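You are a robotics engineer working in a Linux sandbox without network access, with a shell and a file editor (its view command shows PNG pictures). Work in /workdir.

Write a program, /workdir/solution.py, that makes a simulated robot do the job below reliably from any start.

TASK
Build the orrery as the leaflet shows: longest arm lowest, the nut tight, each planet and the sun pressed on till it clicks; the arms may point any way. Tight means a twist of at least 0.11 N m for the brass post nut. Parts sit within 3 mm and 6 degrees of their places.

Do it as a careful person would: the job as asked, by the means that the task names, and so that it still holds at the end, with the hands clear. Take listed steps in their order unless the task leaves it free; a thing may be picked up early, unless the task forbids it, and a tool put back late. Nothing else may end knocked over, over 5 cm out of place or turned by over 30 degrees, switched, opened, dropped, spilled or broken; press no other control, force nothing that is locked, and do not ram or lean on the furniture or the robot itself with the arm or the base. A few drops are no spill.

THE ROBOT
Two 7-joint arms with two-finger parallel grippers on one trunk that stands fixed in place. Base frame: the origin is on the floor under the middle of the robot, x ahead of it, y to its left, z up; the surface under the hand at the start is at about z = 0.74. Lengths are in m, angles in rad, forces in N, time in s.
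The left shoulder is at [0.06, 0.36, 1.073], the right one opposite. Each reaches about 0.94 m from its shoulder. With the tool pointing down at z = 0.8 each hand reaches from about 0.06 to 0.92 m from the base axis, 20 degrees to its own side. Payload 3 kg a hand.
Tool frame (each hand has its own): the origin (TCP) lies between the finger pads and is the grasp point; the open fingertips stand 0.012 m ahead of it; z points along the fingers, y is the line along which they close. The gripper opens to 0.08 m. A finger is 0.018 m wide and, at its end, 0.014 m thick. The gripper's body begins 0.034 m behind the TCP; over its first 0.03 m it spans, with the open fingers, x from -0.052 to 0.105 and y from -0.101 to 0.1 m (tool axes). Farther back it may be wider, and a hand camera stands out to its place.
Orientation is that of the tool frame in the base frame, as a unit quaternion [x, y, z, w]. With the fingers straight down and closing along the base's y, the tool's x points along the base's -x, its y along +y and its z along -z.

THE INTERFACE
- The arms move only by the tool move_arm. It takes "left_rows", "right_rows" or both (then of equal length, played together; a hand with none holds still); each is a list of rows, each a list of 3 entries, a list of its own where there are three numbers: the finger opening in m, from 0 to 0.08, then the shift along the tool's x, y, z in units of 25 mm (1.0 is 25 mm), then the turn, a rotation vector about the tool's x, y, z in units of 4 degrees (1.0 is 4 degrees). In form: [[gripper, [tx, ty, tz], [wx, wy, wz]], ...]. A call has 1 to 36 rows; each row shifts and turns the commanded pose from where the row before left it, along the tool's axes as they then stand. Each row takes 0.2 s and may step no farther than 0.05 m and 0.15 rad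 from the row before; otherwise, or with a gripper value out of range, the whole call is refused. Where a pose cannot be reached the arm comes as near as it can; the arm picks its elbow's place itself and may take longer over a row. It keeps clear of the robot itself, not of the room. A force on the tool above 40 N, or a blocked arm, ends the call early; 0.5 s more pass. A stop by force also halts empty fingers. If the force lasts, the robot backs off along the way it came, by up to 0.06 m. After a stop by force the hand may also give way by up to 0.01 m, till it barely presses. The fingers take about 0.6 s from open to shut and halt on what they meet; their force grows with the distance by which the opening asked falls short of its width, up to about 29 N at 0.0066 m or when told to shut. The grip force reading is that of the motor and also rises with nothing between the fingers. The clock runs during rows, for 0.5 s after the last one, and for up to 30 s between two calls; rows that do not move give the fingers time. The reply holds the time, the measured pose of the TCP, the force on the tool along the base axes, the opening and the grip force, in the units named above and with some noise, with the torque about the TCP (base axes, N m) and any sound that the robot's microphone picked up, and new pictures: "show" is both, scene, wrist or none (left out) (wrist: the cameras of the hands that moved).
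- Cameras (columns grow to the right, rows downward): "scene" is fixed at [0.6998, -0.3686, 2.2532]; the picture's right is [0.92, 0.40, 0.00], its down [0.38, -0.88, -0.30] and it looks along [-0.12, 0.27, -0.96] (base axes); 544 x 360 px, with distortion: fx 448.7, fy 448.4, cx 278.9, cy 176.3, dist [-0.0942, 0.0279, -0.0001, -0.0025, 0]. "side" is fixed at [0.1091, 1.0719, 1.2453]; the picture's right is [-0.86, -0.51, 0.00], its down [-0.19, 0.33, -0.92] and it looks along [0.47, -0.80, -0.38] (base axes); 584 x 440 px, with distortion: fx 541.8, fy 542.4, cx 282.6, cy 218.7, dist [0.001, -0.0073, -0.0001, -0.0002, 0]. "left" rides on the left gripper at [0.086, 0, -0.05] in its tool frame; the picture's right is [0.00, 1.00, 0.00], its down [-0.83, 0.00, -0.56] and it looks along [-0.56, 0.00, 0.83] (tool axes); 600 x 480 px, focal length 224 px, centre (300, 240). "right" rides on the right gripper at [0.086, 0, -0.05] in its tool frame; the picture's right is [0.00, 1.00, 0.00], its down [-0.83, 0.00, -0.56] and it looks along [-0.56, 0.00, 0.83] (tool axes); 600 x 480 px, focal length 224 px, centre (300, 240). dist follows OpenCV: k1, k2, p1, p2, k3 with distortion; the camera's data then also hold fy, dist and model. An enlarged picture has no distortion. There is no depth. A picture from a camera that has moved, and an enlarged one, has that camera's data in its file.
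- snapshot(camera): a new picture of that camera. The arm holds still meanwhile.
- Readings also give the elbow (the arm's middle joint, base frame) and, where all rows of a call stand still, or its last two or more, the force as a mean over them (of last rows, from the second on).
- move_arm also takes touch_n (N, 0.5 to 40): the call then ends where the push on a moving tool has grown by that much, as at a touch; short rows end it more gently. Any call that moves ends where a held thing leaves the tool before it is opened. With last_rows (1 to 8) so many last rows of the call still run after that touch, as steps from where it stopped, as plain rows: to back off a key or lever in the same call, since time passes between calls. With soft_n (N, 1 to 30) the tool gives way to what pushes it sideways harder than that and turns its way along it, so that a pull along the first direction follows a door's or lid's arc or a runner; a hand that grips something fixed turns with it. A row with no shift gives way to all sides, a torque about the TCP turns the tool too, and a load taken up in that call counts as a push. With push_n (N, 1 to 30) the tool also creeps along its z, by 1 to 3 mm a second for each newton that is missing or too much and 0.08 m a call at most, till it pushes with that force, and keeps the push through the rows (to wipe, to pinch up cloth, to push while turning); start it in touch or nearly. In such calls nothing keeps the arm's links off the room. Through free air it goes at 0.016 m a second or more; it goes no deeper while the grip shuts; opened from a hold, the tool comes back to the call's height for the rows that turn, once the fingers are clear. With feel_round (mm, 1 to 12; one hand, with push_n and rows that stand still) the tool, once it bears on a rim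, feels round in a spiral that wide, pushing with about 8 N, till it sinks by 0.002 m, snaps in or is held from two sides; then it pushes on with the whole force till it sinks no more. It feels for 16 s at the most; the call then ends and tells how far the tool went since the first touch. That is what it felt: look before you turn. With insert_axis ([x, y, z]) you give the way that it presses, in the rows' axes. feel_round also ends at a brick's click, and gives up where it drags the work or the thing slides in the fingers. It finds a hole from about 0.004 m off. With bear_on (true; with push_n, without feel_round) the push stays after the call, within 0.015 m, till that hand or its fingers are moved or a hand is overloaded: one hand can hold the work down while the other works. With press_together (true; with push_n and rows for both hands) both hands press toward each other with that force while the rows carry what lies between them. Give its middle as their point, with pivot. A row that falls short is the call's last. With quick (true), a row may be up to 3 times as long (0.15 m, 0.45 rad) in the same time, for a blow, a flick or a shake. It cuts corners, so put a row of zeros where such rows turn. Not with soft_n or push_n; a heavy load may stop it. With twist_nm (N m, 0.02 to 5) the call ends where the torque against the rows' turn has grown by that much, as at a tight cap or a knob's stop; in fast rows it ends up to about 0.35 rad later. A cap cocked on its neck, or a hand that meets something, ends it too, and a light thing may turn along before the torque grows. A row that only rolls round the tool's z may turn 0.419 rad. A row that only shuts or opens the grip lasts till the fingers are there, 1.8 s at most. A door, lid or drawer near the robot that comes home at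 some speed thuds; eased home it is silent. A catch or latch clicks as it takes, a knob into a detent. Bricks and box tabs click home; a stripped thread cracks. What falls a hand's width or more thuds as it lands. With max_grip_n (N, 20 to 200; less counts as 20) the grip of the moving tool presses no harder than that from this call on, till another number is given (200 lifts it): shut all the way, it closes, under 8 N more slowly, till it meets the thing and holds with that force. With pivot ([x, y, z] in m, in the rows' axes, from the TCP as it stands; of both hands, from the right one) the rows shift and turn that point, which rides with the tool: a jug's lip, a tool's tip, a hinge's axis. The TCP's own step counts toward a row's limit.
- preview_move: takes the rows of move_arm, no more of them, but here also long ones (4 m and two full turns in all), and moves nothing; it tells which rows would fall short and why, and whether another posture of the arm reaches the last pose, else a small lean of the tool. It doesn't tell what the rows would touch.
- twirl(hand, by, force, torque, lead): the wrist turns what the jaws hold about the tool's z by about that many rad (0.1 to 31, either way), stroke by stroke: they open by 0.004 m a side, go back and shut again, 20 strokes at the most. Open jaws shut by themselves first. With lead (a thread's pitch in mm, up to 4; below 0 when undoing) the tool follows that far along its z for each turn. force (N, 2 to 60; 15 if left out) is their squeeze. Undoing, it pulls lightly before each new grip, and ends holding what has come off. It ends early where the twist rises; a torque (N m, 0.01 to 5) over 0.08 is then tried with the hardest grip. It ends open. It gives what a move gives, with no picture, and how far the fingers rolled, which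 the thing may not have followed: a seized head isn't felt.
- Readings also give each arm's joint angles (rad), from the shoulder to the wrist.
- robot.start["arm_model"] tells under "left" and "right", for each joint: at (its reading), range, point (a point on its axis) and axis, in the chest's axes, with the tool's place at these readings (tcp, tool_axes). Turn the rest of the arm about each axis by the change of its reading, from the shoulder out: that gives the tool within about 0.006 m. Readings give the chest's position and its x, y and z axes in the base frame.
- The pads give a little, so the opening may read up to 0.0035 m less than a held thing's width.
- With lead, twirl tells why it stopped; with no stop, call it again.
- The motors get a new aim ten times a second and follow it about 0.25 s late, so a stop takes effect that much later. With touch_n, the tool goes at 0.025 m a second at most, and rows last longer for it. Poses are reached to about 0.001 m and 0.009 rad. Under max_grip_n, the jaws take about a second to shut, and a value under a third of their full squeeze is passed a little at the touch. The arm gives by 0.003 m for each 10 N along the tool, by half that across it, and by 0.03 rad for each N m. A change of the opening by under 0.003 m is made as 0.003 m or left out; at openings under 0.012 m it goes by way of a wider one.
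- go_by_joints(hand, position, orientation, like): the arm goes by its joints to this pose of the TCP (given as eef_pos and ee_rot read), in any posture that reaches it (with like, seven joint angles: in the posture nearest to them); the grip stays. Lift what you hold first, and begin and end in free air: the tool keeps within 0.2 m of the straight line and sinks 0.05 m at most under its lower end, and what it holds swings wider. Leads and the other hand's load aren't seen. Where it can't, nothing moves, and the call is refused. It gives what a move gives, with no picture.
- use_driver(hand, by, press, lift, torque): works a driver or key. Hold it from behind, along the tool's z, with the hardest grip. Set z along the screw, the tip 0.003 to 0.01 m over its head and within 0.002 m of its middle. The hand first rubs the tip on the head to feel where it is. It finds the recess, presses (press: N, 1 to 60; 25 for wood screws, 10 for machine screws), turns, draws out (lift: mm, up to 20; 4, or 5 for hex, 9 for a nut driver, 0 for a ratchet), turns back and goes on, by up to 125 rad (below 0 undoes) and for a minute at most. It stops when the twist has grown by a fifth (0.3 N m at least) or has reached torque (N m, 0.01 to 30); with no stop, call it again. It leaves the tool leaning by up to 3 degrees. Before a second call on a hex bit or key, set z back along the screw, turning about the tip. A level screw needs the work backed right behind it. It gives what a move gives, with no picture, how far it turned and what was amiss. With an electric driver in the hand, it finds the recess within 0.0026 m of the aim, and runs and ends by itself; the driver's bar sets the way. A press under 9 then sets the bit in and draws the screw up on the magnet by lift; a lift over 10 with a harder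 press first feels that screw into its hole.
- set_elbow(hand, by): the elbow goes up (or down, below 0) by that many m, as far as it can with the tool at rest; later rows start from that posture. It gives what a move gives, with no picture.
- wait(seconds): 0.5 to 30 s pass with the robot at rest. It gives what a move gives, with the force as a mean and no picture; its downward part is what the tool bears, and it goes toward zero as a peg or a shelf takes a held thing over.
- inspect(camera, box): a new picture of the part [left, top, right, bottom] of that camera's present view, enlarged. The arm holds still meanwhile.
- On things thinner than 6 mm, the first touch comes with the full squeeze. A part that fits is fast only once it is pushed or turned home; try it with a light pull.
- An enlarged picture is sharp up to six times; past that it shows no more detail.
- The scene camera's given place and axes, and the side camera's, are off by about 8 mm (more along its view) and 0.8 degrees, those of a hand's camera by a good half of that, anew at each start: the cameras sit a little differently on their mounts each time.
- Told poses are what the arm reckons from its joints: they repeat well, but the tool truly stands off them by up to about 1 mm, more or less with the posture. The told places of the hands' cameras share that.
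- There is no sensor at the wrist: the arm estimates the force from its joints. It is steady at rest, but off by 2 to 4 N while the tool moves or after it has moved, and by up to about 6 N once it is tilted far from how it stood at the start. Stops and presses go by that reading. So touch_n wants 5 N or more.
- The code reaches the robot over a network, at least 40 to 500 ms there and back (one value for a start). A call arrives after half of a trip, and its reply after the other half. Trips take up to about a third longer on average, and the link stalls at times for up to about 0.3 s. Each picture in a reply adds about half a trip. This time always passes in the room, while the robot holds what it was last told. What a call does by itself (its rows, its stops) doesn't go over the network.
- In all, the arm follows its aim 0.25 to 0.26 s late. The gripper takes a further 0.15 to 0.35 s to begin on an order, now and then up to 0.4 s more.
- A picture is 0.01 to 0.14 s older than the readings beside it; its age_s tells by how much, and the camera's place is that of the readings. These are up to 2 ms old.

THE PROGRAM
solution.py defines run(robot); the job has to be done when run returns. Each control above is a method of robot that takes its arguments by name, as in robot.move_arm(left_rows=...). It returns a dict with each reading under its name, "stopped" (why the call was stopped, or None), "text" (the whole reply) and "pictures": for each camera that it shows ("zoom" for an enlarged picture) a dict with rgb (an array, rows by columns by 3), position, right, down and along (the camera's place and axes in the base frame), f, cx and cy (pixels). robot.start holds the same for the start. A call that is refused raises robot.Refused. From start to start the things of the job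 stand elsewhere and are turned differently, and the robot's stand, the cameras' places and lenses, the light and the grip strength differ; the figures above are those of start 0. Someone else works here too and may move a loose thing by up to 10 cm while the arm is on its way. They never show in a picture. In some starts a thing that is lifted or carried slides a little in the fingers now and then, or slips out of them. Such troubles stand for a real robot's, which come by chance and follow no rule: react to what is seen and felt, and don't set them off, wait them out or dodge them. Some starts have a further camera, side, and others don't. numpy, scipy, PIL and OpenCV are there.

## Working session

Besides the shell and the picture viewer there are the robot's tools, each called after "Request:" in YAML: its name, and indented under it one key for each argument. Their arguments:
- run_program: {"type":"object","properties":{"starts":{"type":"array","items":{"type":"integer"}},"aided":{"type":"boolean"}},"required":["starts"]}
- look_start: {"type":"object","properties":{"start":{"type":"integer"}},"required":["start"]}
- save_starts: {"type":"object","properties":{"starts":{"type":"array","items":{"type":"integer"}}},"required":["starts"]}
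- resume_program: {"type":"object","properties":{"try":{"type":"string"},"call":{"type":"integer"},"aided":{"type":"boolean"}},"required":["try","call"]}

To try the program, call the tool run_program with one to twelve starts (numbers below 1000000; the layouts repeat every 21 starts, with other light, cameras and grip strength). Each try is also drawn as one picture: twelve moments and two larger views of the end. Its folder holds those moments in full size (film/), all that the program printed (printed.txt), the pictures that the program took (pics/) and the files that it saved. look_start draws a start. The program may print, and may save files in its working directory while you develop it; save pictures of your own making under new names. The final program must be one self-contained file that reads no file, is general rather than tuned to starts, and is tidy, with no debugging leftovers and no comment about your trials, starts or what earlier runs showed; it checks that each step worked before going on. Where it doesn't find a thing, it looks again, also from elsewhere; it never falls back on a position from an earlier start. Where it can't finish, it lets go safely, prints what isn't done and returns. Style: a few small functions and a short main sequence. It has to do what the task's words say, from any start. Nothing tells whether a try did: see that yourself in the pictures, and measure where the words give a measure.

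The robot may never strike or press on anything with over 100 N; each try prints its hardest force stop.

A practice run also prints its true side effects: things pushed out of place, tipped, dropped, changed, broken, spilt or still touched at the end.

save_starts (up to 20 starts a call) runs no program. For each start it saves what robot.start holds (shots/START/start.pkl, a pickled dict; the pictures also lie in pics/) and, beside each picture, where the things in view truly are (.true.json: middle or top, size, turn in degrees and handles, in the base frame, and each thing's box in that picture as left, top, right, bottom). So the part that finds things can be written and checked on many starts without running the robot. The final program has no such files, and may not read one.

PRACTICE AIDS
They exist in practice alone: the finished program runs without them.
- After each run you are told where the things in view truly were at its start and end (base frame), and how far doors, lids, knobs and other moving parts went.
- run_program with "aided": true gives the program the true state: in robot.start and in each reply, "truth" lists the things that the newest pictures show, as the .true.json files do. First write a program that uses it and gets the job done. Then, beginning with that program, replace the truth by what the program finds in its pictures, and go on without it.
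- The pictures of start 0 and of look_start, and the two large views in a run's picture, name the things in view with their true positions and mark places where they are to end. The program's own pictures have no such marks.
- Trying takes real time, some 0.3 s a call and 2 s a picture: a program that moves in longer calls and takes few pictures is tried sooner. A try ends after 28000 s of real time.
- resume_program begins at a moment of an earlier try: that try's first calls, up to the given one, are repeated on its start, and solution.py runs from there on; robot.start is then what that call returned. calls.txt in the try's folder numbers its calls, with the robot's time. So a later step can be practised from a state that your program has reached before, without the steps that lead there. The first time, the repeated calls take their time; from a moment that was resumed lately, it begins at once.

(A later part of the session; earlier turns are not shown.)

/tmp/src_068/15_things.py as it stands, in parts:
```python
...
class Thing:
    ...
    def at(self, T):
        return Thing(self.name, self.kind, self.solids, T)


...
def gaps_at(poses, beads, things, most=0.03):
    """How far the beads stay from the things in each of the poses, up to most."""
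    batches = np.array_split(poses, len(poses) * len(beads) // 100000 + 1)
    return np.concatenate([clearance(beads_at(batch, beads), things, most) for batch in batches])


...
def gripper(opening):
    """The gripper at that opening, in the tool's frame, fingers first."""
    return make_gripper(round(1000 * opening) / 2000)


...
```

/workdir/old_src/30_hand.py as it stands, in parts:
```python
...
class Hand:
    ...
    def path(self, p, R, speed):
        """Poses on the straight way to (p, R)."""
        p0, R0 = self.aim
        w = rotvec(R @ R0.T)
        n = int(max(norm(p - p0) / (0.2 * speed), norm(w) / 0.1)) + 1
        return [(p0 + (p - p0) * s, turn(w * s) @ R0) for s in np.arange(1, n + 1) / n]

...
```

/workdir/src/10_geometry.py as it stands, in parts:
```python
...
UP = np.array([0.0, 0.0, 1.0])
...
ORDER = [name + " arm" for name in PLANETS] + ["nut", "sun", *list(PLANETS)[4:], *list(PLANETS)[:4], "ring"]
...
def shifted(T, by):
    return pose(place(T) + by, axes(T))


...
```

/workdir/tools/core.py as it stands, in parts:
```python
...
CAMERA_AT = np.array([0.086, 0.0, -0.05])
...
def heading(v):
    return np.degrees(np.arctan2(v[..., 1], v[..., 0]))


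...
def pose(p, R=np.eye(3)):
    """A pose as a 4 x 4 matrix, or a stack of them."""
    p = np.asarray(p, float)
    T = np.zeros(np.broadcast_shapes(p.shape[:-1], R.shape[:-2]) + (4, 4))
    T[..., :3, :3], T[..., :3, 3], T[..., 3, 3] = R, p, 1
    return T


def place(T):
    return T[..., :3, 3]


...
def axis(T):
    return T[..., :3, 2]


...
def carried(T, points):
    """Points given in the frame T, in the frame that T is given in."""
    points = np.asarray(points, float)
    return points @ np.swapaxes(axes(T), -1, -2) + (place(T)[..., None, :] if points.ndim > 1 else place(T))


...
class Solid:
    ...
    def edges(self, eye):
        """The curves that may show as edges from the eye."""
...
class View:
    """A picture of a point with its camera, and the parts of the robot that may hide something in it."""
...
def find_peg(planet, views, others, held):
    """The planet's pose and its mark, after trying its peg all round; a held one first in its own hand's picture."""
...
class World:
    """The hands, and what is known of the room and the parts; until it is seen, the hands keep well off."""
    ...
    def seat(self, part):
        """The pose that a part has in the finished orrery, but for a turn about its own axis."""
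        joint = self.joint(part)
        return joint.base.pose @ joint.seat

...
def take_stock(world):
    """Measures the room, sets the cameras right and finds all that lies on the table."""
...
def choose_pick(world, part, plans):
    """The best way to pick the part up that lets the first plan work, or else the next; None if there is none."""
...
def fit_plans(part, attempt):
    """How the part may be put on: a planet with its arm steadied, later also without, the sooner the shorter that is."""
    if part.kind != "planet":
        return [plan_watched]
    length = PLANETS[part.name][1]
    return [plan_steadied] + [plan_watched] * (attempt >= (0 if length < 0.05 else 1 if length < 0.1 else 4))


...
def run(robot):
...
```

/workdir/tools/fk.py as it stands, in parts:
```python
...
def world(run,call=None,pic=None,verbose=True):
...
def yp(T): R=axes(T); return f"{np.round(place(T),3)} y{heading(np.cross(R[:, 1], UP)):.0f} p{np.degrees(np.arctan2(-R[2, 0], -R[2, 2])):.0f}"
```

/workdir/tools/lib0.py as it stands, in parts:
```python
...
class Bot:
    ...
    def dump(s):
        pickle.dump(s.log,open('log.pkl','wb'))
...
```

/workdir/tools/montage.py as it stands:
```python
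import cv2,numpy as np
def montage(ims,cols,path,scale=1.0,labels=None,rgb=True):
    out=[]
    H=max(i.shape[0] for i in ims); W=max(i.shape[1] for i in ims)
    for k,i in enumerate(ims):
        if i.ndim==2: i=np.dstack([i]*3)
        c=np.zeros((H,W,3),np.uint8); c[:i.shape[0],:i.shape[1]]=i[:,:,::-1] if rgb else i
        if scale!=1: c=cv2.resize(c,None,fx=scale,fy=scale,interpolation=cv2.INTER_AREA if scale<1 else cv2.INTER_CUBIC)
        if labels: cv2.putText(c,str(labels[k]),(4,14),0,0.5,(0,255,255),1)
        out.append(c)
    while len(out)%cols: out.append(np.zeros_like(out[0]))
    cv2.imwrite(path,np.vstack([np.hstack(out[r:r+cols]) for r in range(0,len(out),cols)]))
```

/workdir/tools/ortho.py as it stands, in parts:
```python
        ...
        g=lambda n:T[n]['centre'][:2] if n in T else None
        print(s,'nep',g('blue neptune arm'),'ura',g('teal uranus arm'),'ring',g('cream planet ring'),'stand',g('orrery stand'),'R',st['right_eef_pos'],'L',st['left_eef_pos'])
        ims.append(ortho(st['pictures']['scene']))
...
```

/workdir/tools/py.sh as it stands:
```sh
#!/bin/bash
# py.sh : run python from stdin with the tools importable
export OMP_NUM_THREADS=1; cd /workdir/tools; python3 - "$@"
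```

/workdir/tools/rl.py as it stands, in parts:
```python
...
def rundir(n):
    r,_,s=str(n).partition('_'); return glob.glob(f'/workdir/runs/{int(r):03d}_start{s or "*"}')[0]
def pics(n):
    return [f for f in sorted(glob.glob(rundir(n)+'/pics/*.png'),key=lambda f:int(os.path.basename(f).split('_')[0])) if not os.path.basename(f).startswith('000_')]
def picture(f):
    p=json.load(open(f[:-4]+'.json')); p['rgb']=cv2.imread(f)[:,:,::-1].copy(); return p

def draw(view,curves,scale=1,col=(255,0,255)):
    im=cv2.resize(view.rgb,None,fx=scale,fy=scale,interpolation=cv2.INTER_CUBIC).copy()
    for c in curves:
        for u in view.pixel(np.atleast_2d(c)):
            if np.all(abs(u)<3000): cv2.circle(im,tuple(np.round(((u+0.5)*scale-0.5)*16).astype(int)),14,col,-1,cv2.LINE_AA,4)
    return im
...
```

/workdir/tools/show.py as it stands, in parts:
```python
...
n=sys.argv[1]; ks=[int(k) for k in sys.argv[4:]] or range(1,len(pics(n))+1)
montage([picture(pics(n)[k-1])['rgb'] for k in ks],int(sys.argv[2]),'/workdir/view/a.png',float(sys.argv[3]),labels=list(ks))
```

View /workdir/view/sheet.png

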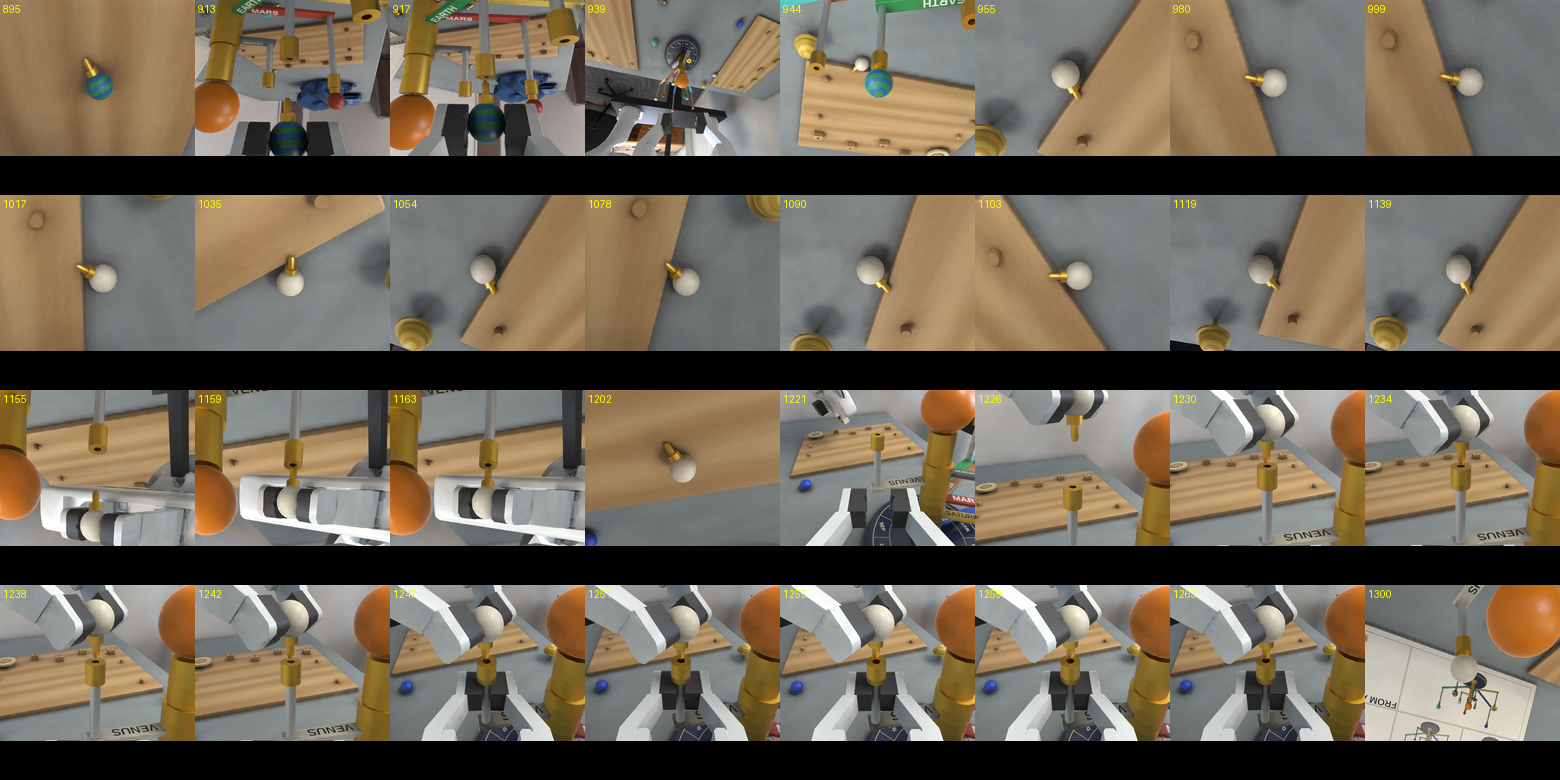

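```bash
cd /workdir; awk '$1>=905 && $1<=1110 && $3!="go_by_joints" && $4!="go_by_joints"{printf "%s %s %s; ",$1,$2,substr($4,1,4)}' runs/068_start173/calls.txt; echo; grep -n "def grip" -A14 src/30_hand.py; grep -n "def search_prop" -A32 src/45_finding.py; cat tools/fk.py; cat tools/sv.py | head -40
```

```text
907 2127.5 insp; 913 2139.9 insp; 914 2148.3 move; 917 2155.5 move; 918 2156.9 move; 919 2158.4 move; 926 2173.0 insp; 932 2185.3 insp; 933 2194.6 move; 936 2201.8 move; 937 2203.1 move; 938 2204.7 move; 945 2219.2 insp; 950 2229.6 insp; 951 2237.3 move; 954 2245.2 move; 955 2246.6 move; 956 2248.2 move; 963 2262.5 insp; 967 2269.8 insp; 970 2281.0 move; 973 2290.4 move; 974 2291.8 move; 975 2294.1 move; 980 2304.2 insp; 986 2316.7 insp; 987 2325.3 move; 994 2342.7 move; 995 2344.1 move; 996 2345.7 move; 1004 2361.8 insp; 1009 2372.0 insp; 1010 2379.2 move; 1013 2387.2 move; 1014 2388.6 move; 1015 2390.1 move; 1017 2392.5 insp; 1021 2399.7 insp; 1022 2407.2 move; 1025 2415.6 move; 1026 2416.9 move; 1027 2418.5 move; 1029 2421.5 insp; 1034 2431.6 insp; 1037 2443.5 move; 1040 2452.8 move; 1041 2455.0 move; 1042 2456.5 move; 1047 2466.7 insp; 1050 2471.8 insp; 1055 2487.9 move; 1058 2496.8 move; 1059 2498.2 move; 1060 2499.8 move; 1065 2510.1 insp; 1069 2517.8 insp; 1070 2525.5 move; 1074 2535.2 move; 1075 2537.0 move; 1076 2540.4 move; 1084 2557.9 insp; 1085 2558.6 insp; 1086 2563.8 move; 1087 2565.6 move; 1088 2566.0 insp; 1089 2566.7 insp; 1090 2568.6 move; 1091 2570.4 move; 1092 2570.8 insp; 1093 2571.5 insp; 1094 2573.2 move; 1095 2574.4 move; 1096 2575.6 move; 1097 2576.7 move; 1098 2577.9 move; 1099 2579.1 move; 1100 2580.3 move; 1101 2581.4 move; 1102 2582.6 move; 1103 2583.8 move; 1104 2585.0 move; 1105 2586.2 move; 1106 2587.3 move; 1107 2588.5 move; 1108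 2589.7 move; 1109 2591.0 move; 1110 2592.2 move; 
270:    def grip(self, opening):
271-        self.opening = float(np.clip(opening, 0, 0.08))
272-        self.play([self.aim] * 2)
273-
274-    def let_go(self):
275-        """Opens a little and draws the fingers back."""
276-        self.held = None
277-        self.grip(max(self.width + RELEASE + 0.002, ROD_OPENING))
278-        self.move(shifted(self.aim, -RETREAT * axis(self.aim)), 0.06)
279-
280-    def look(self, point, span):
281-        """A picture, enlarged so that it shows about that span round the point."""
282-        v = carried(inv(self.pose @ pose(CAMERA_AT, CAMERA_AXES) @ pose(self.mount[:3])), point)
283-        half = np.array([300, 240]) * np.clip(223.5 * span * norm(v) / v[2] ** 2 / 480, 1 / 6, 1)
284-        middle = np.clip([300, 240] + 223.5 * v[:2] / v[2], half, [600, 480] - half)
255:def search_prop(thing, views, low, high):
256-    """The pose of a wide thing that stands about square to the table's edge between two corners, if it shows."""
257-    evidence = Evidence(thing, views)
258-    x, y, turned = grid(*[np.arange(a, b, 0.01) for a, b in zip(low, high)], np.arange(-12, 13, 3))
259-    poses = pose(np.column_stack([x, y, TABLE_Z + 0 * x]), spin(turned))
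260-    for _ in range(2):
261-        scores = evidence.score(poses)
262-        x, y, turned = grid(*[np.arange(-0.006, 0.0061, 0.001)] * 2, np.arange(-2, 2.1, 0.5))
263-        best, poses = poses[scores.argmax()], poses[scores.argmax()] @ pose(np.column_stack([x, y, 0 * x]), spin(turned))
264-    return best if scores.max() > 0.27 else None
265-
266-
"""offline world from a saved state with the Fake robot: w=world('49_1',925)"""
from fake import *
import glob
def world(run,call=None,pic=None,verbose=True):
    r,_,s=run.partition('_'); d=pickle.load(open(glob.glob(f'/workdir/runs/{int(r):03d}_start{s}')[0]+'/log.pkl','rb'))
    st=d['states'][call] if call else d['looks'][pic or max(d['looks'])]['state']
    w=World(Fake(int(s)%21,verbose))
    for n,(T,f) in st['parts'].items(): w.parts[n].pose=None if T is None else np.array(T); w.parts[n].fitted=f
    for p,T in zip(w.props,st['props']): p.pose=None if T is None else np.array(T)
    w.corner=np.array(st['corner']); w.room=make_room(*w.corner[:2]); w.unseen=[]; w.d=d
    for h in w.hands: put(h,h.home)
    return w
def put(h,T,width=None):
    q=h.linkage.solve(T[None])[0][0]; v=h.robot.verbose; h.robot.verbose=False
    if width is not None: h.robot.state[h.side+'_gripper_width']=width
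    h.read(h.robot.go_by_joints(h.side,place(T).tolist(),Rotation.from_matrix(axes(T)).as_quat().tolist(),q.tolist())); h.aim=h.pose; h.robot.verbose=v
def at_pic(run,k,verbose=False):
    """the world as it was at picture k, with both arms' postures and loads"""
    w=world(run,pic=k,verbose=verbose); e=w.d['looks'][k]; h=getattr(w,e['side'])
    for g,(q,width) in ((h,e['own']),(h.other,e['other'])):
        T=g.linkage.forward(q[None])[2][0]; g.robot.state[g.side+'_gripper_width']=width; v=g.robot.verbose; g.robot.verbose=False
        g.read(g.robot.go_by_joints(g.side,place(T).tolist(),Rotation.from_matrix(axes(T)).as_quat().tolist(),q.tolist())); g.aim=g.pose; g.opening=width; g.robot.verbose=v
    for side,name,grasp in e['held']:
        g=getattr(w,side); g.held,g.grasp=w.parts[name],grasp; g.held.pose=g.pose@grasp
    return w
def yp(T): R=axes(T); return f"{np.round(place(T),3)} y{heading(np.cross(R[:, 1], UP)):.0f} p{np.degrees(np.arctan2(-R[2, 0], -R[2, 2])):.0f}"
from rl import *
class Stub:
    def __init__(s,start): s.start=start
def load(n,run=38,name='survey.pkl'):
    d=pickle.load(open(rundir(f'{run}_{n}')+'/'+name,'rb')); w=World(Stub(d['start'])); V=[]
    for h in w.hands: h.mount,h.cast=d['mount'][h.side],d['cast'][h.side]
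    for e in d['views']:
        h=w.left if e['side']=='left' else w.right
        (h.joints,h.width),(h.other.joints,h.other.width)=e['own'],e['other']; V.append(View(e['picture'],h,e['point'])); V[-1].tag=e['tag']; V[-1].point=e['point']
    w.corner=d['corner']; w.room=make_room(*w.corner[:2]); w.truth=d['truth']; w.V=V; w.d=d
    w.S=[v for v in V[2:] if v.tag=='stock' and abs(v.point[2]-TABLE_Z)<1e-6]
    return w
def ortho(w,views=None,z=0.745,res=0.002):
    X,Y=np.meshgrid(w.corner[0]+np.arange(.66,-.06,-res),w.corner[1]+np.arange(1.5,-0.04,-res),indexing='ij'); P=np.dstack([X,Y,X*0+z])
    out=np.zeros(X.shape+(3,),np.uint8); best=np.full(X.shape,9.)
    for v in views or w.S:
        u=v.pixel(P); d=np.where(v.inside(u),norm(P-v.eye,axis=-1),9); m=d<best; out[m]=sample(v.rgb,u)[m]; best=np.minimum(best,d)
    out[int(.66/res),::5]=out[::5,int(1.5/res)]=(255,0,255)
    return out
def overlay(view,things,scale=1):
    return draw(view,[carried(t.pose,c)[wt>0] for t in things for c,wt in Patch(t,np.zeros(3)).outline(view,[])],scale)
def crop(view,thing,px=260,about=None,span=None,things=()):
    p=carried(thing.pose,thing.bounds.centre if about is None else about); u=view.pixel(p); half=max(24,(span/2 if span else 1.2*norm(thing.bounds.half))*view.f/((p-view.eye)@view.axes[:,2])); k=px/2/half
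    M=np.array([[k,0,px/2-k*u[0]],[0,k,px/2-k*u[1]]]); im=cv2.warpAffine(view.rgb,M,(px,px),flags=cv2.INTER_CUBIC)
    for t in (thing,*things):
      for c,wt in Patch(t,np.zeros(3)).outline(view,[]):
        for q in view.pixel(carried(t.pose,c))[wt>0]: cv2.circle(im,tuple(np.round((q*k+M[:,2])*16).astype(int)),10,(255,0,255),-1,cv2.LINE_AA,4)
    return im
def error(w,part):
    """Distance between the truth's middle and that of the found pose, and the tilts."""
    key=part.name.split()[0]+(' arm' if part.kind=='arm' else ' ball' if part.kind=='planet' else '')
    t=[t for n,t in w.truth.items() if n.endswith(key)]
    if not t: return None
    return 1000*norm(carried(part.pose,part.bounds.centre)-t[0]['centre']), angle(axis(part.pose),UP)-t[0]['tilt']
```

```bash
cd /workdir; cat src/20_view.py; grep -n "def make_props" -A32 src/15_things.py
```

```text
# ---------------------------------------------------------------- pictures

class View:
    """A picture of a point with its camera, and the parts of the robot that may hide something in it."""

    def __init__(self, picture, hand, point):
        self.rgb, self.hand, self.point = picture["rgb"], hand, point
        self.blinds = hand.body()[1:] + hand.other.body()
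        u, _, vt = np.linalg.svd(np.column_stack([picture[k] for k in ("right", "down", "along")]))
        self.told = pose(picture["position"], u @ vt)
        self.tool = self.told @ inv(pose(CAMERA_AT, CAMERA_AXES))
        self.f, self.scale = picture["f"], picture["f"] / max((point - place(self.told)) @ axis(self.told), 0.05)
        self.centre = np.array([picture["cx"], picture["cy"]]) - 0.5
        self.remount(hand.mount)

    def remount(self, mount):
        """Corrects the camera's told pose by a shift and a turn in its own axes."""
        camera = self.told @ pose(mount[:3], turn(mount[3:]))
        self.eye, self.axes = place(camera), axes(camera)
        return self

    @cached_property
    def tone(self):
        return np.sqrt(cv2.GaussianBlur(self.rgb.astype(np.float32), (0, 0), 0.7) + 4)

    @cached_property
    def shades(self):
        """For each pixel the three figures of COLOURS."""
        red, green, blue = np.moveaxis(np.log(cv2.GaussianBlur(self.rgb.astype(np.float32), (0, 0), 0.8) + 2), 2, 0)
        a, b, light = red - green - self.hand.cast[0], blue - green - self.hand.cast[1], (red + green + blue) / 3
        ground = np.any([np.hypot(a - COLOURS[k][0], b - COLOURS[k][1]) < 0.045 for k in ("table", "wood")], 0)
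        return np.dstack([a, b, light - np.median(light[ground | (ground.mean() < 0.05)])]).astype(np.float32)

    def likeness(self, colours):
        """How like one of the colours each pixel is, from 0 to 1; a paler or deeper shade still counts."""
        total = 0
        for a, b, light, spread in (COLOURS[name] for name in colours.split()):
            depth, (x, y) = np.hypot(a, b), unit(np.array([a + 1e-6, b]))
            scales = np.array([[0.012 + 0.21 * depth], [0.02 + 0.06 * depth], [spread]])
            matrix = np.array([[x, y, 0, -depth], [-y, x, 0, 0], [0, 0, 1, -light]]) / scales
            total += np.exp(-0.5 * (cv2.transform(self.shades, matrix) ** 2).sum(2))
        return np.minimum(total, 1)

    def uncovered(self, things):
        """1 for the pixels that none of the things takes up; the robot counts only before the picture's point."""
        mask, far = np.ones(self.rgb.shape[:2], np.float32), norm(self.point - self.eye) + 0.01
        for thing in things:
            for solid in thing.solids:
                points = carried(thing.pose, np.concatenate(solid.edges(carried(inv(thing.pose), self.eye))))
                points = points[(points - self.eye) @ self.axes[:, 2] > 0.035]
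                if len(points) and (thing not in self.blinds or norm(points - self.eye, axis=1).min() < far):
                    hull = cv2.convexHull(np.round(self.pixel(points)).astype(np.int32))
                    cv2.fillConvexPoly(mask, hull, 0)
        return cv2.erode(mask, np.ones((5, 5)))

    def pixel(self, points):
        v = (points - self.eye) @ self.axes
        return self.centre + self.f * v[..., :2] / np.maximum(v[..., 2:], 1e-3)

    def ray(self, pixels):
        d = (np.asarray(pixels, float) - self.centre) / self.f
        return unit(np.concatenate([d, np.ones_like(d[..., :1])], -1) @ self.axes.T)

    def on_level(self, pixels, z):
        d = self.ray(pixels)
        return self.eye + d * (z - self.eye[2]) / d[..., 2:]

    def inside(self, pixels, margin=3):
        return ((pixels > margin) & (pixels < np.array(self.rgb.shape[1::-1]) - 1 - margin)).all(-1)


def sample(image, pixels):
    """The image's values at the pixels, 0 outside it."""
    count = pixels.size // 2
    rows = np.resize(pixels.astype(np.float32), (count // 256 + 1, 256, 2))
    values = cv2.remap(image, rows, None, cv2.INTER_LINEAR).reshape((-1,) + image.shape[2:])
    return values[:count].reshape(pixels.shape[:-1] + image.shape[2:])


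def soften(image, sigma):
    shrink = max(1, int(sigma / 3))
    small = cv2.resize(image, None, fx=1 / shrink, fy=1 / shrink, interpolation=cv2.INTER_AREA)
    return cv2.resize(cv2.GaussianBlur(small, (0, 0), sigma / shrink), image.shape[::-1])


def edge_profiles(view, curve, reach, bright_line=False):
    """Looks across a curve: its pixels, its normals, the steps along these and how strong an edge each step shows."""
    pixels = view.pixel(curve)
    along = unit(np.gradient(pixels, axis=0) + 1e-9)
    across = along[:, ::-1] * [1, -1]
    steps = np.arange(-reach - 2, reach + 2.1, 0.5)
    probes = pixels[:, None] + steps[:, None] * across[:, None]
    tones = sum(sample(view.tone, probes + k * along[:, None]) for k in (-1.5, 0, 1.5)) / 3
    if bright_line:
        return pixels, across, steps[4:-4], (2 * tones[:, 4:-4] - tones[:, :-8] - tones[:, 8:])[..., :2].sum(-1)
    return pixels, across, steps[2:-2], norm(tones[:, 4:] - tones[:, :-4], axis=-1)


def nearest_edges(view, curve, reach, bright_line):
    """The edges that lie best beside a curve: their pixels, their normals and their strengths."""
    pixels, across, steps, strength = edge_profiles(view, curve, reach, bright_line)
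    before, here, after = strength[:, :-2], strength[:, 1:-1], strength[:, 2:]
    peaks = here * ((here >= before) & (here > after)) * np.exp(-0.5 * (steps[1:-1] / reach) ** 2)
    best = np.arange(len(pixels)), peaks.argmax(1)
    a, b, c = before[best], here[best], after[best]
    offset = steps[1:-1][best[1]] + 0.25 * np.clip((a - c) / np.minimum(a - 2 * b + c, -1e-6), -1, 1)
    return pixels + offset[:, None] * across, across, np.clip(peaks[best] - 0.2, 0, 1)


def fit_edges(model, guess, spread, reaches, bright_lines=0):
    """Fits model(x), rows of view, curve and weight, to the edges; gives x and the share of matched points."""
    guess, z = np.array(guess, float), np.zeros(len(guess))
    for reach in reaches:
        curves = model(guess + z * spread)
        found = [nearest_edges(view, curve, reach, k < bright_lines) for k, (view, curve, _) in enumerate(curves)]
        edges, normals, strengths = (np.concatenate(column) for column in zip(*found))
        weights = np.concatenate([weight * view.inside(view.pixel(curve), reach + 4) for view, curve, weight in curves])

        def misses(z):
            pixels = np.concatenate([view.pixel(curve) for view, curve, _ in model(guess + z * spread)])
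            return ((pixels - edges) * normals).sum(1)

        miss, step = misses(z), np.zeros(len(z))
        slope = np.column_stack([(misses(z + e * 1e-3) - miss) / 1e-3 for e in np.eye(len(z))])
        for k in range(8):
            left = miss + slope @ step
            w = weights * strengths / (1 + (left / max(0.5, 0.5 * reach * 0.7 ** k)) ** 2)
            step -= np.linalg.solve(slope.T @ (slope * w[:, None]) + np.eye(len(z)), slope.T @ (w * left) + z + step)
        z = z + step
    return guess + z * spread, float(np.average(np.minimum(2 * strengths, 1) * (abs(left) < 1.3), weights=weights + 1e-9))


182:def make_props():
183-    """What else lies on the table: a tray on each side, the leaflet and a cloth."""
184-    props, top = [], TRAY_Z - TABLE_Z
185-    for name, side in (("left tray", 1), ("right tray", -1)):
186-        posts = [(-0.1245, 0.06, 0.008), (-0.06, 0.085, 0.008), (0, 0.06, 0.008), (0.055, 0.089, 0.008), (-0.13, 0, 0.004),
187-                 (0.13, 0, 0.004), (0.13, -0.05, 0.004), (-0.13, -0.1, 0.004), (0.122, 0.074, 0.007 - 0.004 * side)]
188-        props.append(Thing(name, "tray", [block([-0.159, -0.124, 0], [0.159, 0.124, top], "wood")] + [
189-            block([x - w, side * y - w, top], [x + w, side * y + w, top + 0.013]) for x, y, w in posts]))
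190-    sheet = Solid("block", np.array([0.0705, 0, 0.133]), np.array([0.1505, 0.21, 0.002]), "paper", turned=spin(-62, [0, 1, 0]))
191-    plate, strut = block([0, -0.21, 0], [0.2, 0.21, 0.004]), block([0.09, -0.135, 0], [0.2, 0.135, 0.17])
192-    return props + [Thing("leaflet", "leaflet", [plate, sheet, strut]),
193-                    Thing("cloth", "cloth", [drum(0, 0.06, 0.11, "cloth"), drum(0, 0.035, 0.125), drum(0, 0.085, 0.09)])]
194-
195-
196-def gripper(opening):
197-    """The gripper at that opening, in the tool's frame, fingers first."""
198-    return make_gripper(round(1000 * opening) / 2000)
199-
200-
201-@lru_cache(maxsize=None)
202-def make_gripper(w):
203-    fingers = [block([-x, side * w, back], [x, side * (w + thick), front]) for side in (1, -1) for x, thick, back, front
204-               in ((0.009, 0.015, 0.001, 0.0116), (0.0098, 0.018, -0.012, 0.003), (0.0105, 0.0245, -0.036, -0.010))]
205-    body = [block([-0.0195, -0.102, -0.06], [0.0195, 0.102, -0.034]), block([-0.024, -0.104, -0.106], [0.024, 0.104, -0.048]),
206-            block([-0.054, -0.018, -0.084], [-0.02, 0.018, -0.0435]), drum(-0.172, -0.104, 0.047),
207-            block([-0.03, -0.09, -0.142], [0.03, 0.09, -0.112]), block([0.02, -0.014, -0.1], [0.085, 0.014, -0.07]),
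208-            Solid("block", np.array([0.0905, 0, -0.0645]), np.array([0.0145, 0.0145, 0.0145]), turned=spin(42, [0, 1, 0]))]
209-    return Thing("gripper", "gripper", fingers + body)
210-
211-
```

```bash
cd /workdir; cat tools/fake.py; cat tools/rl.py | head -30; sed -n 280,310p src/30_hand.py; sed -n 1,110p src/45_finding.py
```

```text
"""A stand-in robot that only moves (no physics, no pictures), for trying the planner offline."""
import sys,pickle,time,json; sys.path.insert(0,'/workdir/tools')
from core import *
np.set_printoptions(precision=3,suppress=True,linewidth=170)
class Fake:
    class Refused(Exception): pass
    def __init__(s,n,verbose=False):
        s.start=pickle.load(open(f'/workdir/shots/{n}/start.pkl','rb')); s.state={k:v for k,v in s.start.items() if k!='pictures'}; s.verbose=verbose; s.n=0
        s.link={k:Linkage(s.start,k) for k in ('left','right')}
    def go_by_joints(s,hand,position,orientation,like):
        s.n+=1; s.state.update({hand+'_eef_pos':position,hand+'_ee_rot':orientation,hand+'_joint angles':like,'stopped':None,'text':''})
        R=Rotation.from_quat(orientation).as_matrix()
        if s.verbose: print('  ',hand,np.array(position),f"y{heading(np.cross(R[:, 1], UP)):.0f} p{np.degrees(np.arctan2(-R[2, 0], -R[2, 2])):.0f}",np.round(like,1))
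        return dict(s.state)
    def move_arm(s,left_rows=None,right_rows=None,**kw):
        side='left' if left_rows else 'right'; T=pose(s.state[side+'_eef_pos'],Rotation.from_quat(s.state[side+'_ee_rot']).as_matrix())
        for g,t,r in left_rows or right_rows:
            assert norm(t)*.025<=.05 and norm(r)*np.radians(4)<=.15
            T=T@pose(np.array(t)*.025,turn(np.array(r)*np.radians(4)))
        s.state[side+'_gripper_width']=max(g,getattr(s,'thing',0)); v=s.verbose
        return s.go_by_joints(side,place(T).tolist(),Rotation.from_matrix(axes(T)).as_quat().tolist(),s.link[side].solve(T[None])[0][0].tolist())
import sys,glob,json,os,re,pickle; sys.path.insert(0,'/workdir/tools')
from core import *
from montage import montage
np.set_printoptions(precision=4,suppress=True,linewidth=170)
def rundir(n):
    r,_,s=str(n).partition('_'); return glob.glob(f'/workdir/runs/{int(r):03d}_start{s or "*"}')[0]
def pics(n):
    return [f for f in sorted(glob.glob(rundir(n)+'/pics/*.png'),key=lambda f:int(os.path.basename(f).split('_')[0])) if not os.path.basename(f).startswith('000_')]
def picture(f):
    p=json.load(open(f[:-4]+'.json')); p['rgb']=cv2.imread(f)[:,:,::-1].copy(); return p

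def draw(view,curves,scale=1,col=(255,0,255)):
    im=cv2.resize(view.rgb,None,fx=scale,fy=scale,interpolation=cv2.INTER_CUBIC).copy()
    for c in curves:
        for u in view.pixel(np.atleast_2d(c)):
            if np.all(abs(u)<3000): cv2.circle(im,tuple(np.round(((u+0.5)*scale-0.5)*16).astype(int)),14,col,-1,cv2.LINE_AA,4)
    return im
def tool_of(view):
    R=view.told[1]@CAMERA_AXES.T
    return view.told[0]-R@CAMERA_AT,R
    def look(self, point, span):
        """A picture, enlarged so that it shows about that span round the point."""
        v = carried(inv(self.pose @ pose(CAMERA_AT, CAMERA_AXES) @ pose(self.mount[:3])), point)
        half = np.array([300, 240]) * np.clip(223.5 * span * norm(v) / v[2] ** 2 / 480, 1 / 6, 1)
        middle = np.clip([300, 240] + 223.5 * v[:2] / v[2], half, [600, 480] - half)
        box = [int(round(b)) for b in (*(middle - half), *(middle + half))]
        return View(self.robot.inspect(camera=self.side, box=box)["pictures"]["zoom"], self, point)

    def viewpoints(self, point, elevation, distance, things, yaw=None, unlike=None):
        """Poses with a clear view of the point, the best first: about as wished, or well apart from the eye unlike."""
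        yaws, elevations, distances, raised = grid(YAWS, np.arange(90, 0, -10), distance * np.array([1, 1.25, 1.6]), [0, 14, 28])
        R = tool(yaws, 55.8 - elevations + raised)
        eyes = point - distances[:, None] * (spin(yaws) @ spin(elevations, [0, 1, 0]))[..., 0]
        poses = pose(eyes - R @ CAMERA_AT, R)
        costs = abs(elevations - elevation) / 15 + 5 * (distances / distance - 1) + abs(raised - 14) / 40
        costs += norm(rotvec(axes(poses @ inv(self.pose))), axis=1) / 2 + norm(place(poses) - place(self.pose), axis=1)
        costs += self.world.jitter(len(costs))
        if yaw is not None:
            costs += angle(toward(yaws), toward(yaw)) / 15
        if unlike is not None:
            costs += np.maximum(abs(angle(eyes - point, unlike - point) - 90) - 25, 0) / 8
        for batch in np.array_split(np.argsort(costs)[:1200], 12):
            batch = batch[self.check(poses[batch], self.width, things, self.load())[1] > 0.018]
            yield from poses[batch[in_sight(eyes[batch], point, [t for t in things if t.kind != "unseen"], 0.028)][:3]]

    def face(self, point, elevation, distance, **wishes):
        """Brings the camera to a clear view of the point."""
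        self.travel_to_one(self.viewpoints(point, elevation, distance, self.obstacles(), **wishes))


# ---------------------------------------------------------------- finding things in pictures

class Evidence:
    """What some pictures show of a thing's colours, where no known thing covers them."""

    def __init__(self, thing, views, known=()):
        self.views, self.masks = views, [view.uncovered([*view.blinds, *known]) for view in views]
        self.probes = [(*solid.probes(), solid.colour) for solid in thing.solids if solid.colour]
        self.maps = [[[soften(like, blur * view.scale) for _, blur in spots]
                      for view, mask in zip(views, self.masks) for like in [mask * view.likeness(colours)]]
                     for spots, _, colours in self.probes]

    def score(self, poses, count=None):
        """How well the colours of the thing's solids, or of its first ones, show at each pose.

        As glare can wash a colour out, a picture that shows it counts more than one that does not."""
        scores = []
        for (spots, _, _), maps in zip(self.probes[:count], self.maps):
            inner, outer = (carried(poses, points) for points, _ in spots)
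            shown, seen = 0, 0.25
            for view, mask, (here, around) in zip(self.views, self.masks, maps):
                pixels = view.pixel(inner)
                stands_out = sample(here, pixels) - sample(around, view.pixel(outer))
                weight = sample(mask, pixels) * (1 + 3 * np.maximum(stands_out, 0))
                shown, seen = shown + weight * stands_out, seen + weight
            scores.append(np.sqrt(np.maximum((shown / seen).mean(1) + 0.02, 0)))
        return np.average(scores, 0, [weight for _, weight, _ in self.probes[:count]])

    def climb(self, poses, about, shift, twist):
        """Shakes each pose about a point of the thing, ever less, and keeps the best; gives them best first."""
        random = np.random.default_rng(0)
        for size in (1, 1, 0.6, 0.6, 0.35, 0.35, 0.2, 0.1):
            x = random.normal(size=(len(poses), 150, 6)) * np.repeat([shift, np.radians(twist)], 3) * size
            x[:, 0], x[:, 1:75, :3] = 0, 0
            trials = nudged(poses[:, None], x * random.integers(0, 2, x.shape), about)
            scores = self.score(trials.reshape(-1, 4, 4)).reshape(len(poses), -1)
            poses = trials[np.arange(len(poses)), scores.argmax(1)]
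        return poses[np.argsort(-scores.max(1))]


@dataclass
class Patch:
    """The piece of a thing within the span round a point of it; the spread, in mm and degrees, tells how sure its pose is."""
    thing: Thing
    about: np.ndarray
    span: float = 1.0
    spread: tuple = (3, 3, 3, 5, 5, 5)

    def outline(self, view, others):
        """Its edges in the thing's frame, with weights for what shows of them."""
        T, curves = self.thing.pose, []
        for curve in (c for solid in self.thing.solids for c in solid.edges(carried(inv(T), view.eye))):
            pixels = view.pixel(carried(T, curve))
            weight = np.minimum(norm(np.gradient(pixels, axis=0), axis=1) / 3, 1) * view.inside(pixels)
            curves.append((curve, weight * (norm(curve - self.about, axis=1) < self.span)))
        points, weights = (np.concatenate(column) for column in zip(*curves))
        some = np.flatnonzero(weights)
        if len(some):
            weights[some] *= in_sight(view.eye, carried(T, points[some]), [self.thing, *view.blinds, *others])
        parts = np.split(weights, np.cumsum([len(curve) for curve, _ in curves])[:-1])
        return [(curve, weight) for (curve, _), weight in zip(curves, parts) if weight.any()]


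def best_shift(patch, views, others):
    """The patch's pose after the shift that brings most of its outline onto edges, be they faint or strong; and how much."""
    T, steps = patch.thing.pose, np.linspace(-2, 2, 21)
    units = np.column_stack(grid(steps, steps, steps))
    shifts, middle = units * patch.spread[:3] / 1000 @ axes(T).T, carried(T, patch.about)
    scores = -0.01 * (units ** 2).sum(1)
    for view in views:
        moves, curves = view.pixel(middle + shifts) - view.pixel(middle), patch.outline(view, others)
        reach, table = int(abs(moves).max()) + 2, 0
        if not curves or reach > 100:
            continue
        moved = np.column_stack(grid(*[np.arange(-reach, reach + 1)] * 2))[:, ::-1]
        for curve, weight in curves:
            _, across, offsets, strength = edge_profiles(view, carried(T, curve), 1.5 * reach)
            index = np.round(2 * (moved @ across.T - offsets[0])).astype(int)
            table += np.tanh(strength)[np.arange(len(curve)), index] @ weight / (20 + sum(w.sum() for _, w in curves))
        table = table.reshape(2 * reach + 1, -1).astype(np.float32)
        scores += sample(np.maximum(table, cv2.dilate(table, np.ones((5, 5))) - 0.03), moves + reach)
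    return shifted(T, shifts[scores.argmax()]), scores.max()


def locate(patch, views, others, deep=0):
    """The patch's pose after its best shift, tried from that many steps to and fro along the first camera's ray."""
    ray, fits = unit(carried(patch.thing.pose, patch.about) - views[0].eye), []
    for step in range(-deep, deep + 1):
        moved = patch.thing.at(shifted(patch.thing.pose, 0.003 * step * ray))
        T, score = best_shift(replace(patch, thing=moved), views, others)
        fits.append((score - 0.015 * abs(step), T))
    return max(fits, key=lambda fit: fit[0])[1]


def register(patch, views, others, former):
    """Finds the patch in each of two pictures and shifts the second camera till they agree; gives the share that matches.

    It is looked for where both pictures show it best, where it was last seen and at a former pose."""
    told, fits = views[1].eye, []
    for start in (locate(patch, views, others), patch.thing.pose, former):
        views[1].eye, trial = told, replace(patch, thing=patch.thing.at(start))
        found = [locate(trial, [view], others) for view in views]
        first, second = (carried(T, patch.about) for T in found)
        rays = unit(np.array([first - views[0].eye, told - second]))
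        along = np.linalg.solve(rays @ rays.T + np.diag([0.1, 0]), rays @ (second - first))
        trial.thing.pose, views[1].eye = shifted(found[0], along[0] * rays[0]), told + first - second + along @ rays
        (T,), match = refine([trial], views, others, 0.0005, play=0.001)
        fits.append((match - 10 * norm(views[1].eye - told), match, T, views[1].eye))
    _, match, patch.thing.pose, views[1].eye = max(fits, key=lambda fit: fit[0])
    return match
```

```bash
cd /workdir; cat > tools/again.py <<'E'
"""again.py: replays take_stock of a tidy run offline from its recorded pictures: w=stock('68_173')"""
from fake import *
from rl import *
import core
class Film(Fake):
    def __init__(s,run):
        super().__init__(int(run.split('_')[1])%21); s.files=[f for f in pics(run) if f.endswith('zoom.png')]; s.k=0
    def inspect(s,camera,box):
        p=picture(s.files[s.k]); s.k+=1
        T=pose(s.state[camera+'_eef_pos'],Rotation.from_quat(s.state[camera+'_ee_rot']).as_matrix())
        off=norm(carried(T,CAMERA_AT)-p['position'])
        if off>0.01: print('picture',s.k,'off',off)
        return {'pictures':{'zoom':p}}
def stock(run):
    w=World(Film(run)); take_stock(w); return w
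def view_of(w,n,side,point):
    f=[f for f in w.robot.files if int(os.path.basename(f).split('_')[0])==n][0]; v=View(picture(f),getattr(w,side),np.array(point)); v.blinds=[]; return v
E
tools/py.sh <<'E'
from again import *
w=stock('68_173')
for p in w.props: print(p.name,None if p.pose is None else (place(p.pose),heading(p.pose[:3,0])))
v=w.parts['venus']; print(place(v.pose),axis(v.pose)); print(place(w.parts['uranus arm'].pose), heading(w.parts['uranus arm'].pose[:3,0]),place(w.parts['ring'].pose))
ims=[]
for n in (949,955,973,980,1031,1035):
    V=view_of(w,n,'right',place(v.pose)); tr=w.props[1]
    ims.append(draw(V,[carried(t.pose,np.concatenate([np.linspace(c[i],c[i+1],8) for i in range(len(c)-1)])) for t in (tr,v) for s in t.solids[:1] for c in s.edges(carried(inv(t.pose),V.eye))]))
montage(ims,3,'/workdir/view/a.png',0.8)
E
```

```text
left tray (array([0.653, 0.391, 0.74 ]), np.float64(-0.5))
right tray (array([ 0.654, -0.254,  0.74 ]), np.float64(0.0))
leaflet (array([0.84  , 0.0912, 0.74  ]), np.float64(2.500000000000001))
cloth (array([0.6431, 0.7942, 0.74  ]), np.float64(-3.0000000000000004))
[ 0.5668 -0.1156  0.7482] [ 0.5561  0.8068 -0.1997]
[ 0.523  -0.155   0.7465] 0.2942177408008587 [ 0.7741 -0.3244  0.7616]
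```

View /workdir/view/a.png

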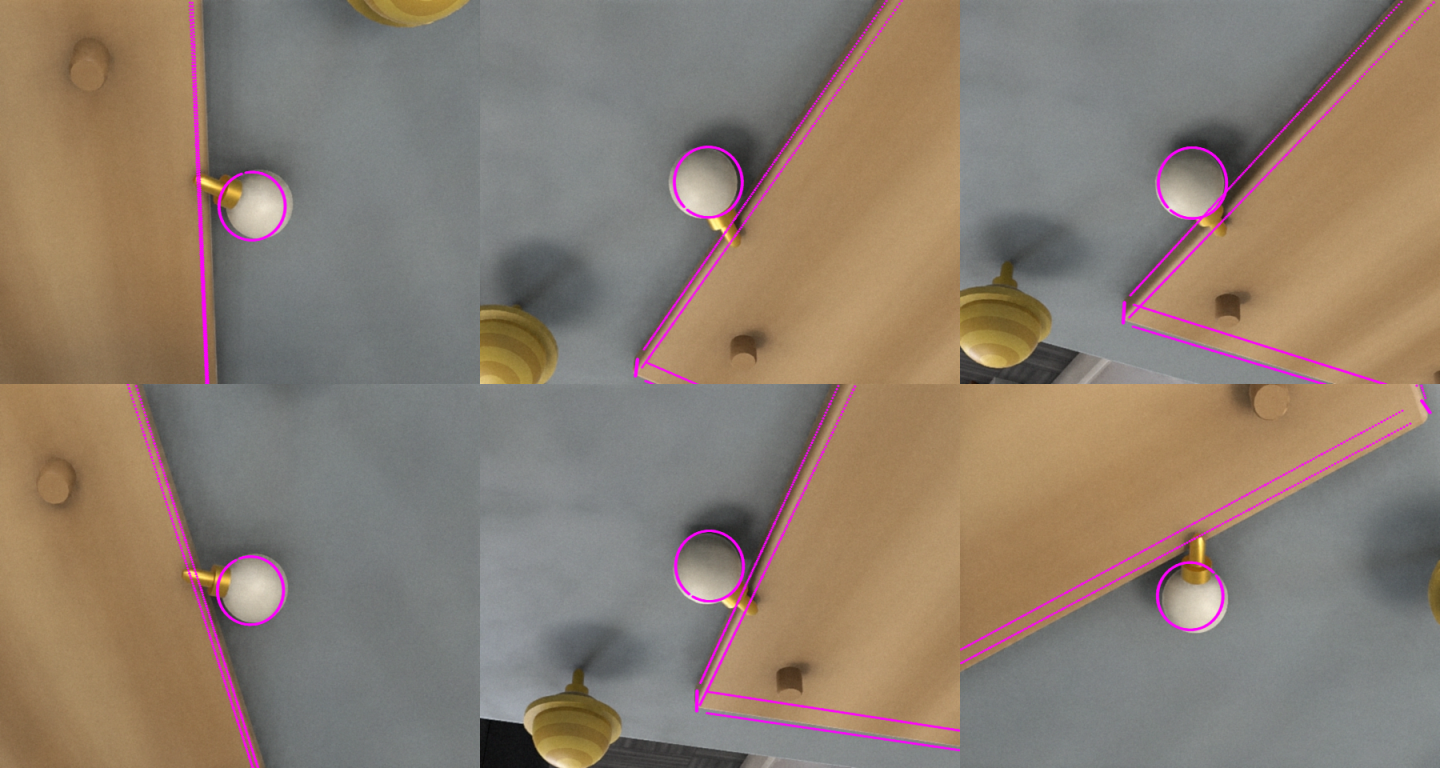

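```bash
cd /workdir; tools/py.sh <<'E'
from again import *
w=stock('68_173'); v=w.parts['venus']
views=[view_of(w,n,'right',place(v.pose)) for n in (949,955)]
v.pose,mark=find_peg(v,views,[],held=False); print(place(v.pose),axis(v.pose),mark)
for n in ORDER[:ORDER.index('venus')]:
    p=w.parts[n]; p.pose=w.seat(p); p.fitted=True
st=dict(parts={n:(p.pose,p.fitted) for n,p in w.parts.items()},props=[p.pose for p in w.props],corner=w.corner,mount={h.side:h.mount for h in w.hands},cast={h.side:h.cast for h in w.hands})
pickle.dump(dict(states={1:st}),open(rundir('68_173')+'/log.pkl','wb'))
from fk import *
w=world('68_173',1,verbose=False); v=w.parts['venus']
real=w.props[1].at(shifted(w.props[1].pose,np.array([0,0.003,0])))
for sb in range(5):
    w.setbacks=sb
    h,T,op=choose_pick(w,v,fit_plans(v,sb)+[plan_rest])
    hs=np.arange(0,0.012,0.0005); g=gaps_at(shifted(T,hs[:,None]*UP),gripper(op).beads,[real])
    print(sb,h.side,yp(T),op,'stops',hs[(g>0).argmax()],'model gap',gaps_at(T[None],gripper(op).beads,[w.props[1]]))
E
grep -n "class Thing" -A32 src/15_things.py; grep -n "def gaps_at" -A8 src/*.py; grep -n "def beads" -A22 src/15_things.py | head -60
```

```text
[ 0.5659 -0.1135  0.7486] [ 0.5093  0.8512 -0.1268] 0.8536146039473509
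0 right [ 0.566 -0.114  0.754] y-106 p-11 0.034 stops 0.0075 model gap [0.0005]
1 right [ 0.566 -0.114  0.754] y-106 p-11 0.034 stops 0.0075 model gap [0.0005]
2 right [ 0.566 -0.114  0.754] y-106 p-11 0.034 stops 0.0075 model gap [0.0005]
3 right [ 0.566 -0.114  0.754] y-106 p-11 0.034 stops 0.0075 model gap [0.0005]
4 right [ 0.566 -0.114  0.754] y-106 p-11 0.034 stops 0.0075 model gap [0.0005]
83:class Thing:
84-    """Solids in a frame of their own, z up when built; pose is None while its place is not known."""
85-    name: str
86-    kind: str
87-    solids: list
88-    pose: np.ndarray = None
89-    clicked: bool = False
90-    fitted: bool = False
91-    shunned: list = field(default_factory=list)
92-
93-    @cached_property
94-    def beads(self):
95-        return np.concatenate([solid.beads() for solid in self.solids])
96-
97-    @cached_property
98-    def bounds(self):
99-        reach = np.array([s.half if s.turned is None else abs(s.turned) @ s.half for s in self.solids])
100-        centres = np.array([s.centre for s in self.solids])
101-        return block((centres - reach).min(0), (centres + reach).max(0))
102-
103-    def gap(self, points):
104-        local = carried(inv(self.pose), points)
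105-        return np.minimum.reduce([solid.gap(local) for solid in self.solids])
106-
107-    def allows(self, points):
108-        """Whether the points lie away from where it was looked for in vain."""
109-        return np.all([norm(points - wrong, axis=-1) > 0.015 for wrong in [np.zeros(3), *self.shunned]], 0)
110-
111-    def at(self, T):
112-        return Thing(self.name, self.kind, self.solids, T)
113-
114-
115-def clearances(beads, things, most=0.03):
src/15_things.py:145:def gaps_at(poses, beads, things, most=0.03):
src/15_things.py-146-    """How far the beads stay from the things in each of the poses, up to most."""
src/15_things.py-147-    batches = np.array_split(poses, len(poses) * len(beads) // 100000 + 1)
src/15_things.py-148-    return np.concatenate([clearance(beads_at(batch, beads), things, most) for batch in batches])
src/15_things.py-149-
src/15_things.py-150-
src/15_things.py-151-def make_parts():
src/15_things.py-152-    """The kit's parts by name."""
src/15_things.py-153-    parts = [Thing("stand", "stand", [drum(0, DIAL_HEIGHT, 0.075, "navy"), drum(DIAL_HEIGHT, COLLAR_HEIGHT, 0.017),
29:    def beads(self):
30-        """Small balls that line the surface from inside, as rows of x, y, z and radius."""
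31-        if self.kind == "ball":
32-            return np.append(self.centre, self.half[0])[None]
33-        r = min(self.half.min(), max(0.002, 0.36 * self.half.min()))
34-        room = self.half - r
35-        cells = np.column_stack(grid(*[np.linspace(-1, 1, int(np.ceil(h / r)) + 1) for h in room]))
36-        cells = cells[abs(cells).max(1) == 1]
37-        if self.kind == "drum":
38-            cells[:, :2] = unit(cells[:, :2]) * abs(cells[:, :2]).max(1, keepdims=True)
39-        return np.column_stack([self.spread(cells * room), np.full(len(cells), r)])
40-
41-    def probes(self):
42-        """Where its colour is to show and where not, each as points and a blur; and how much that counts."""
43-        r = np.sort(self.half)[1]
44-        if r > 0.03:
45-            rim = toward(np.arange(0, 360, 12))
46-            rim /= abs(rim).max(1, keepdims=True) if self.kind == "block" else 1
47-            return [(self.spread(rim * (self.half + out) + self.half * UP), 0.004) for out in (-0.008, 0.008)], 1
48-        core, longest = np.zeros((1, 3)), np.eye(3)[self.half.argmax()]
49-        if self.bore > r / 2:
50-            core, r = toward(np.arange(0, 360, 30)) * (r + self.bore) / 2, (r - self.bore) / 2
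51-        elif self.half.max() > 2 * r:
--
94:    def beads(self):
95-        return np.concatenate([solid.beads() for solid in self.solids])
96-
97-    @cached_property
98-    def bounds(self):
99-        reach = np.array([s.half if s.turned is None else abs(s.turned) @ s.half for s in self.solids])
100-        centres = np.array([s.centre for s in self.solids])
101-        return block((centres - reach).min(0), (centres + reach).max(0))
102-
103-    def gap(self, points):
104-        local = carried(inv(self.pose), points)
105-        return np.minimum.reduce([solid.gap(local) for solid in self.solids])
106-
107-    def allows(self, points):
108-        """Whether the points lie away from where it was looked for in vain."""
109-        return np.all([norm(points - wrong, axis=-1) > 0.015 for wrong in [np.zeros(3), *self.shunned]], 0)
110-
111-    def at(self, T):
112-        return Thing(self.name, self.kind, self.solids, T)
113-
114-
115-def clearances(beads, things, most=0.03):
116-    """How far each row of beads stays from each thing, up to most."""
--
140:def beads_at(poses, beads):
141-    points = carried(poses, beads[:, :3])
142-    return np.concatenate([points, np.broadcast_to(beads[:, 3:], points.shape[:-1] + (1,))], -1)
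143-
144-
145-def gaps_at(poses, beads, things, most=0.03):
146-    """How far the beads stay from the things in each of the poses, up to most."""
147-    batches = np.array_split(poses, len(poses) * len(beads) // 100000 + 1)
148-    return np.concatenate([clearance(beads_at(batch, beads), things, most) for batch in batches])
149-
150-
151-def make_parts():
```

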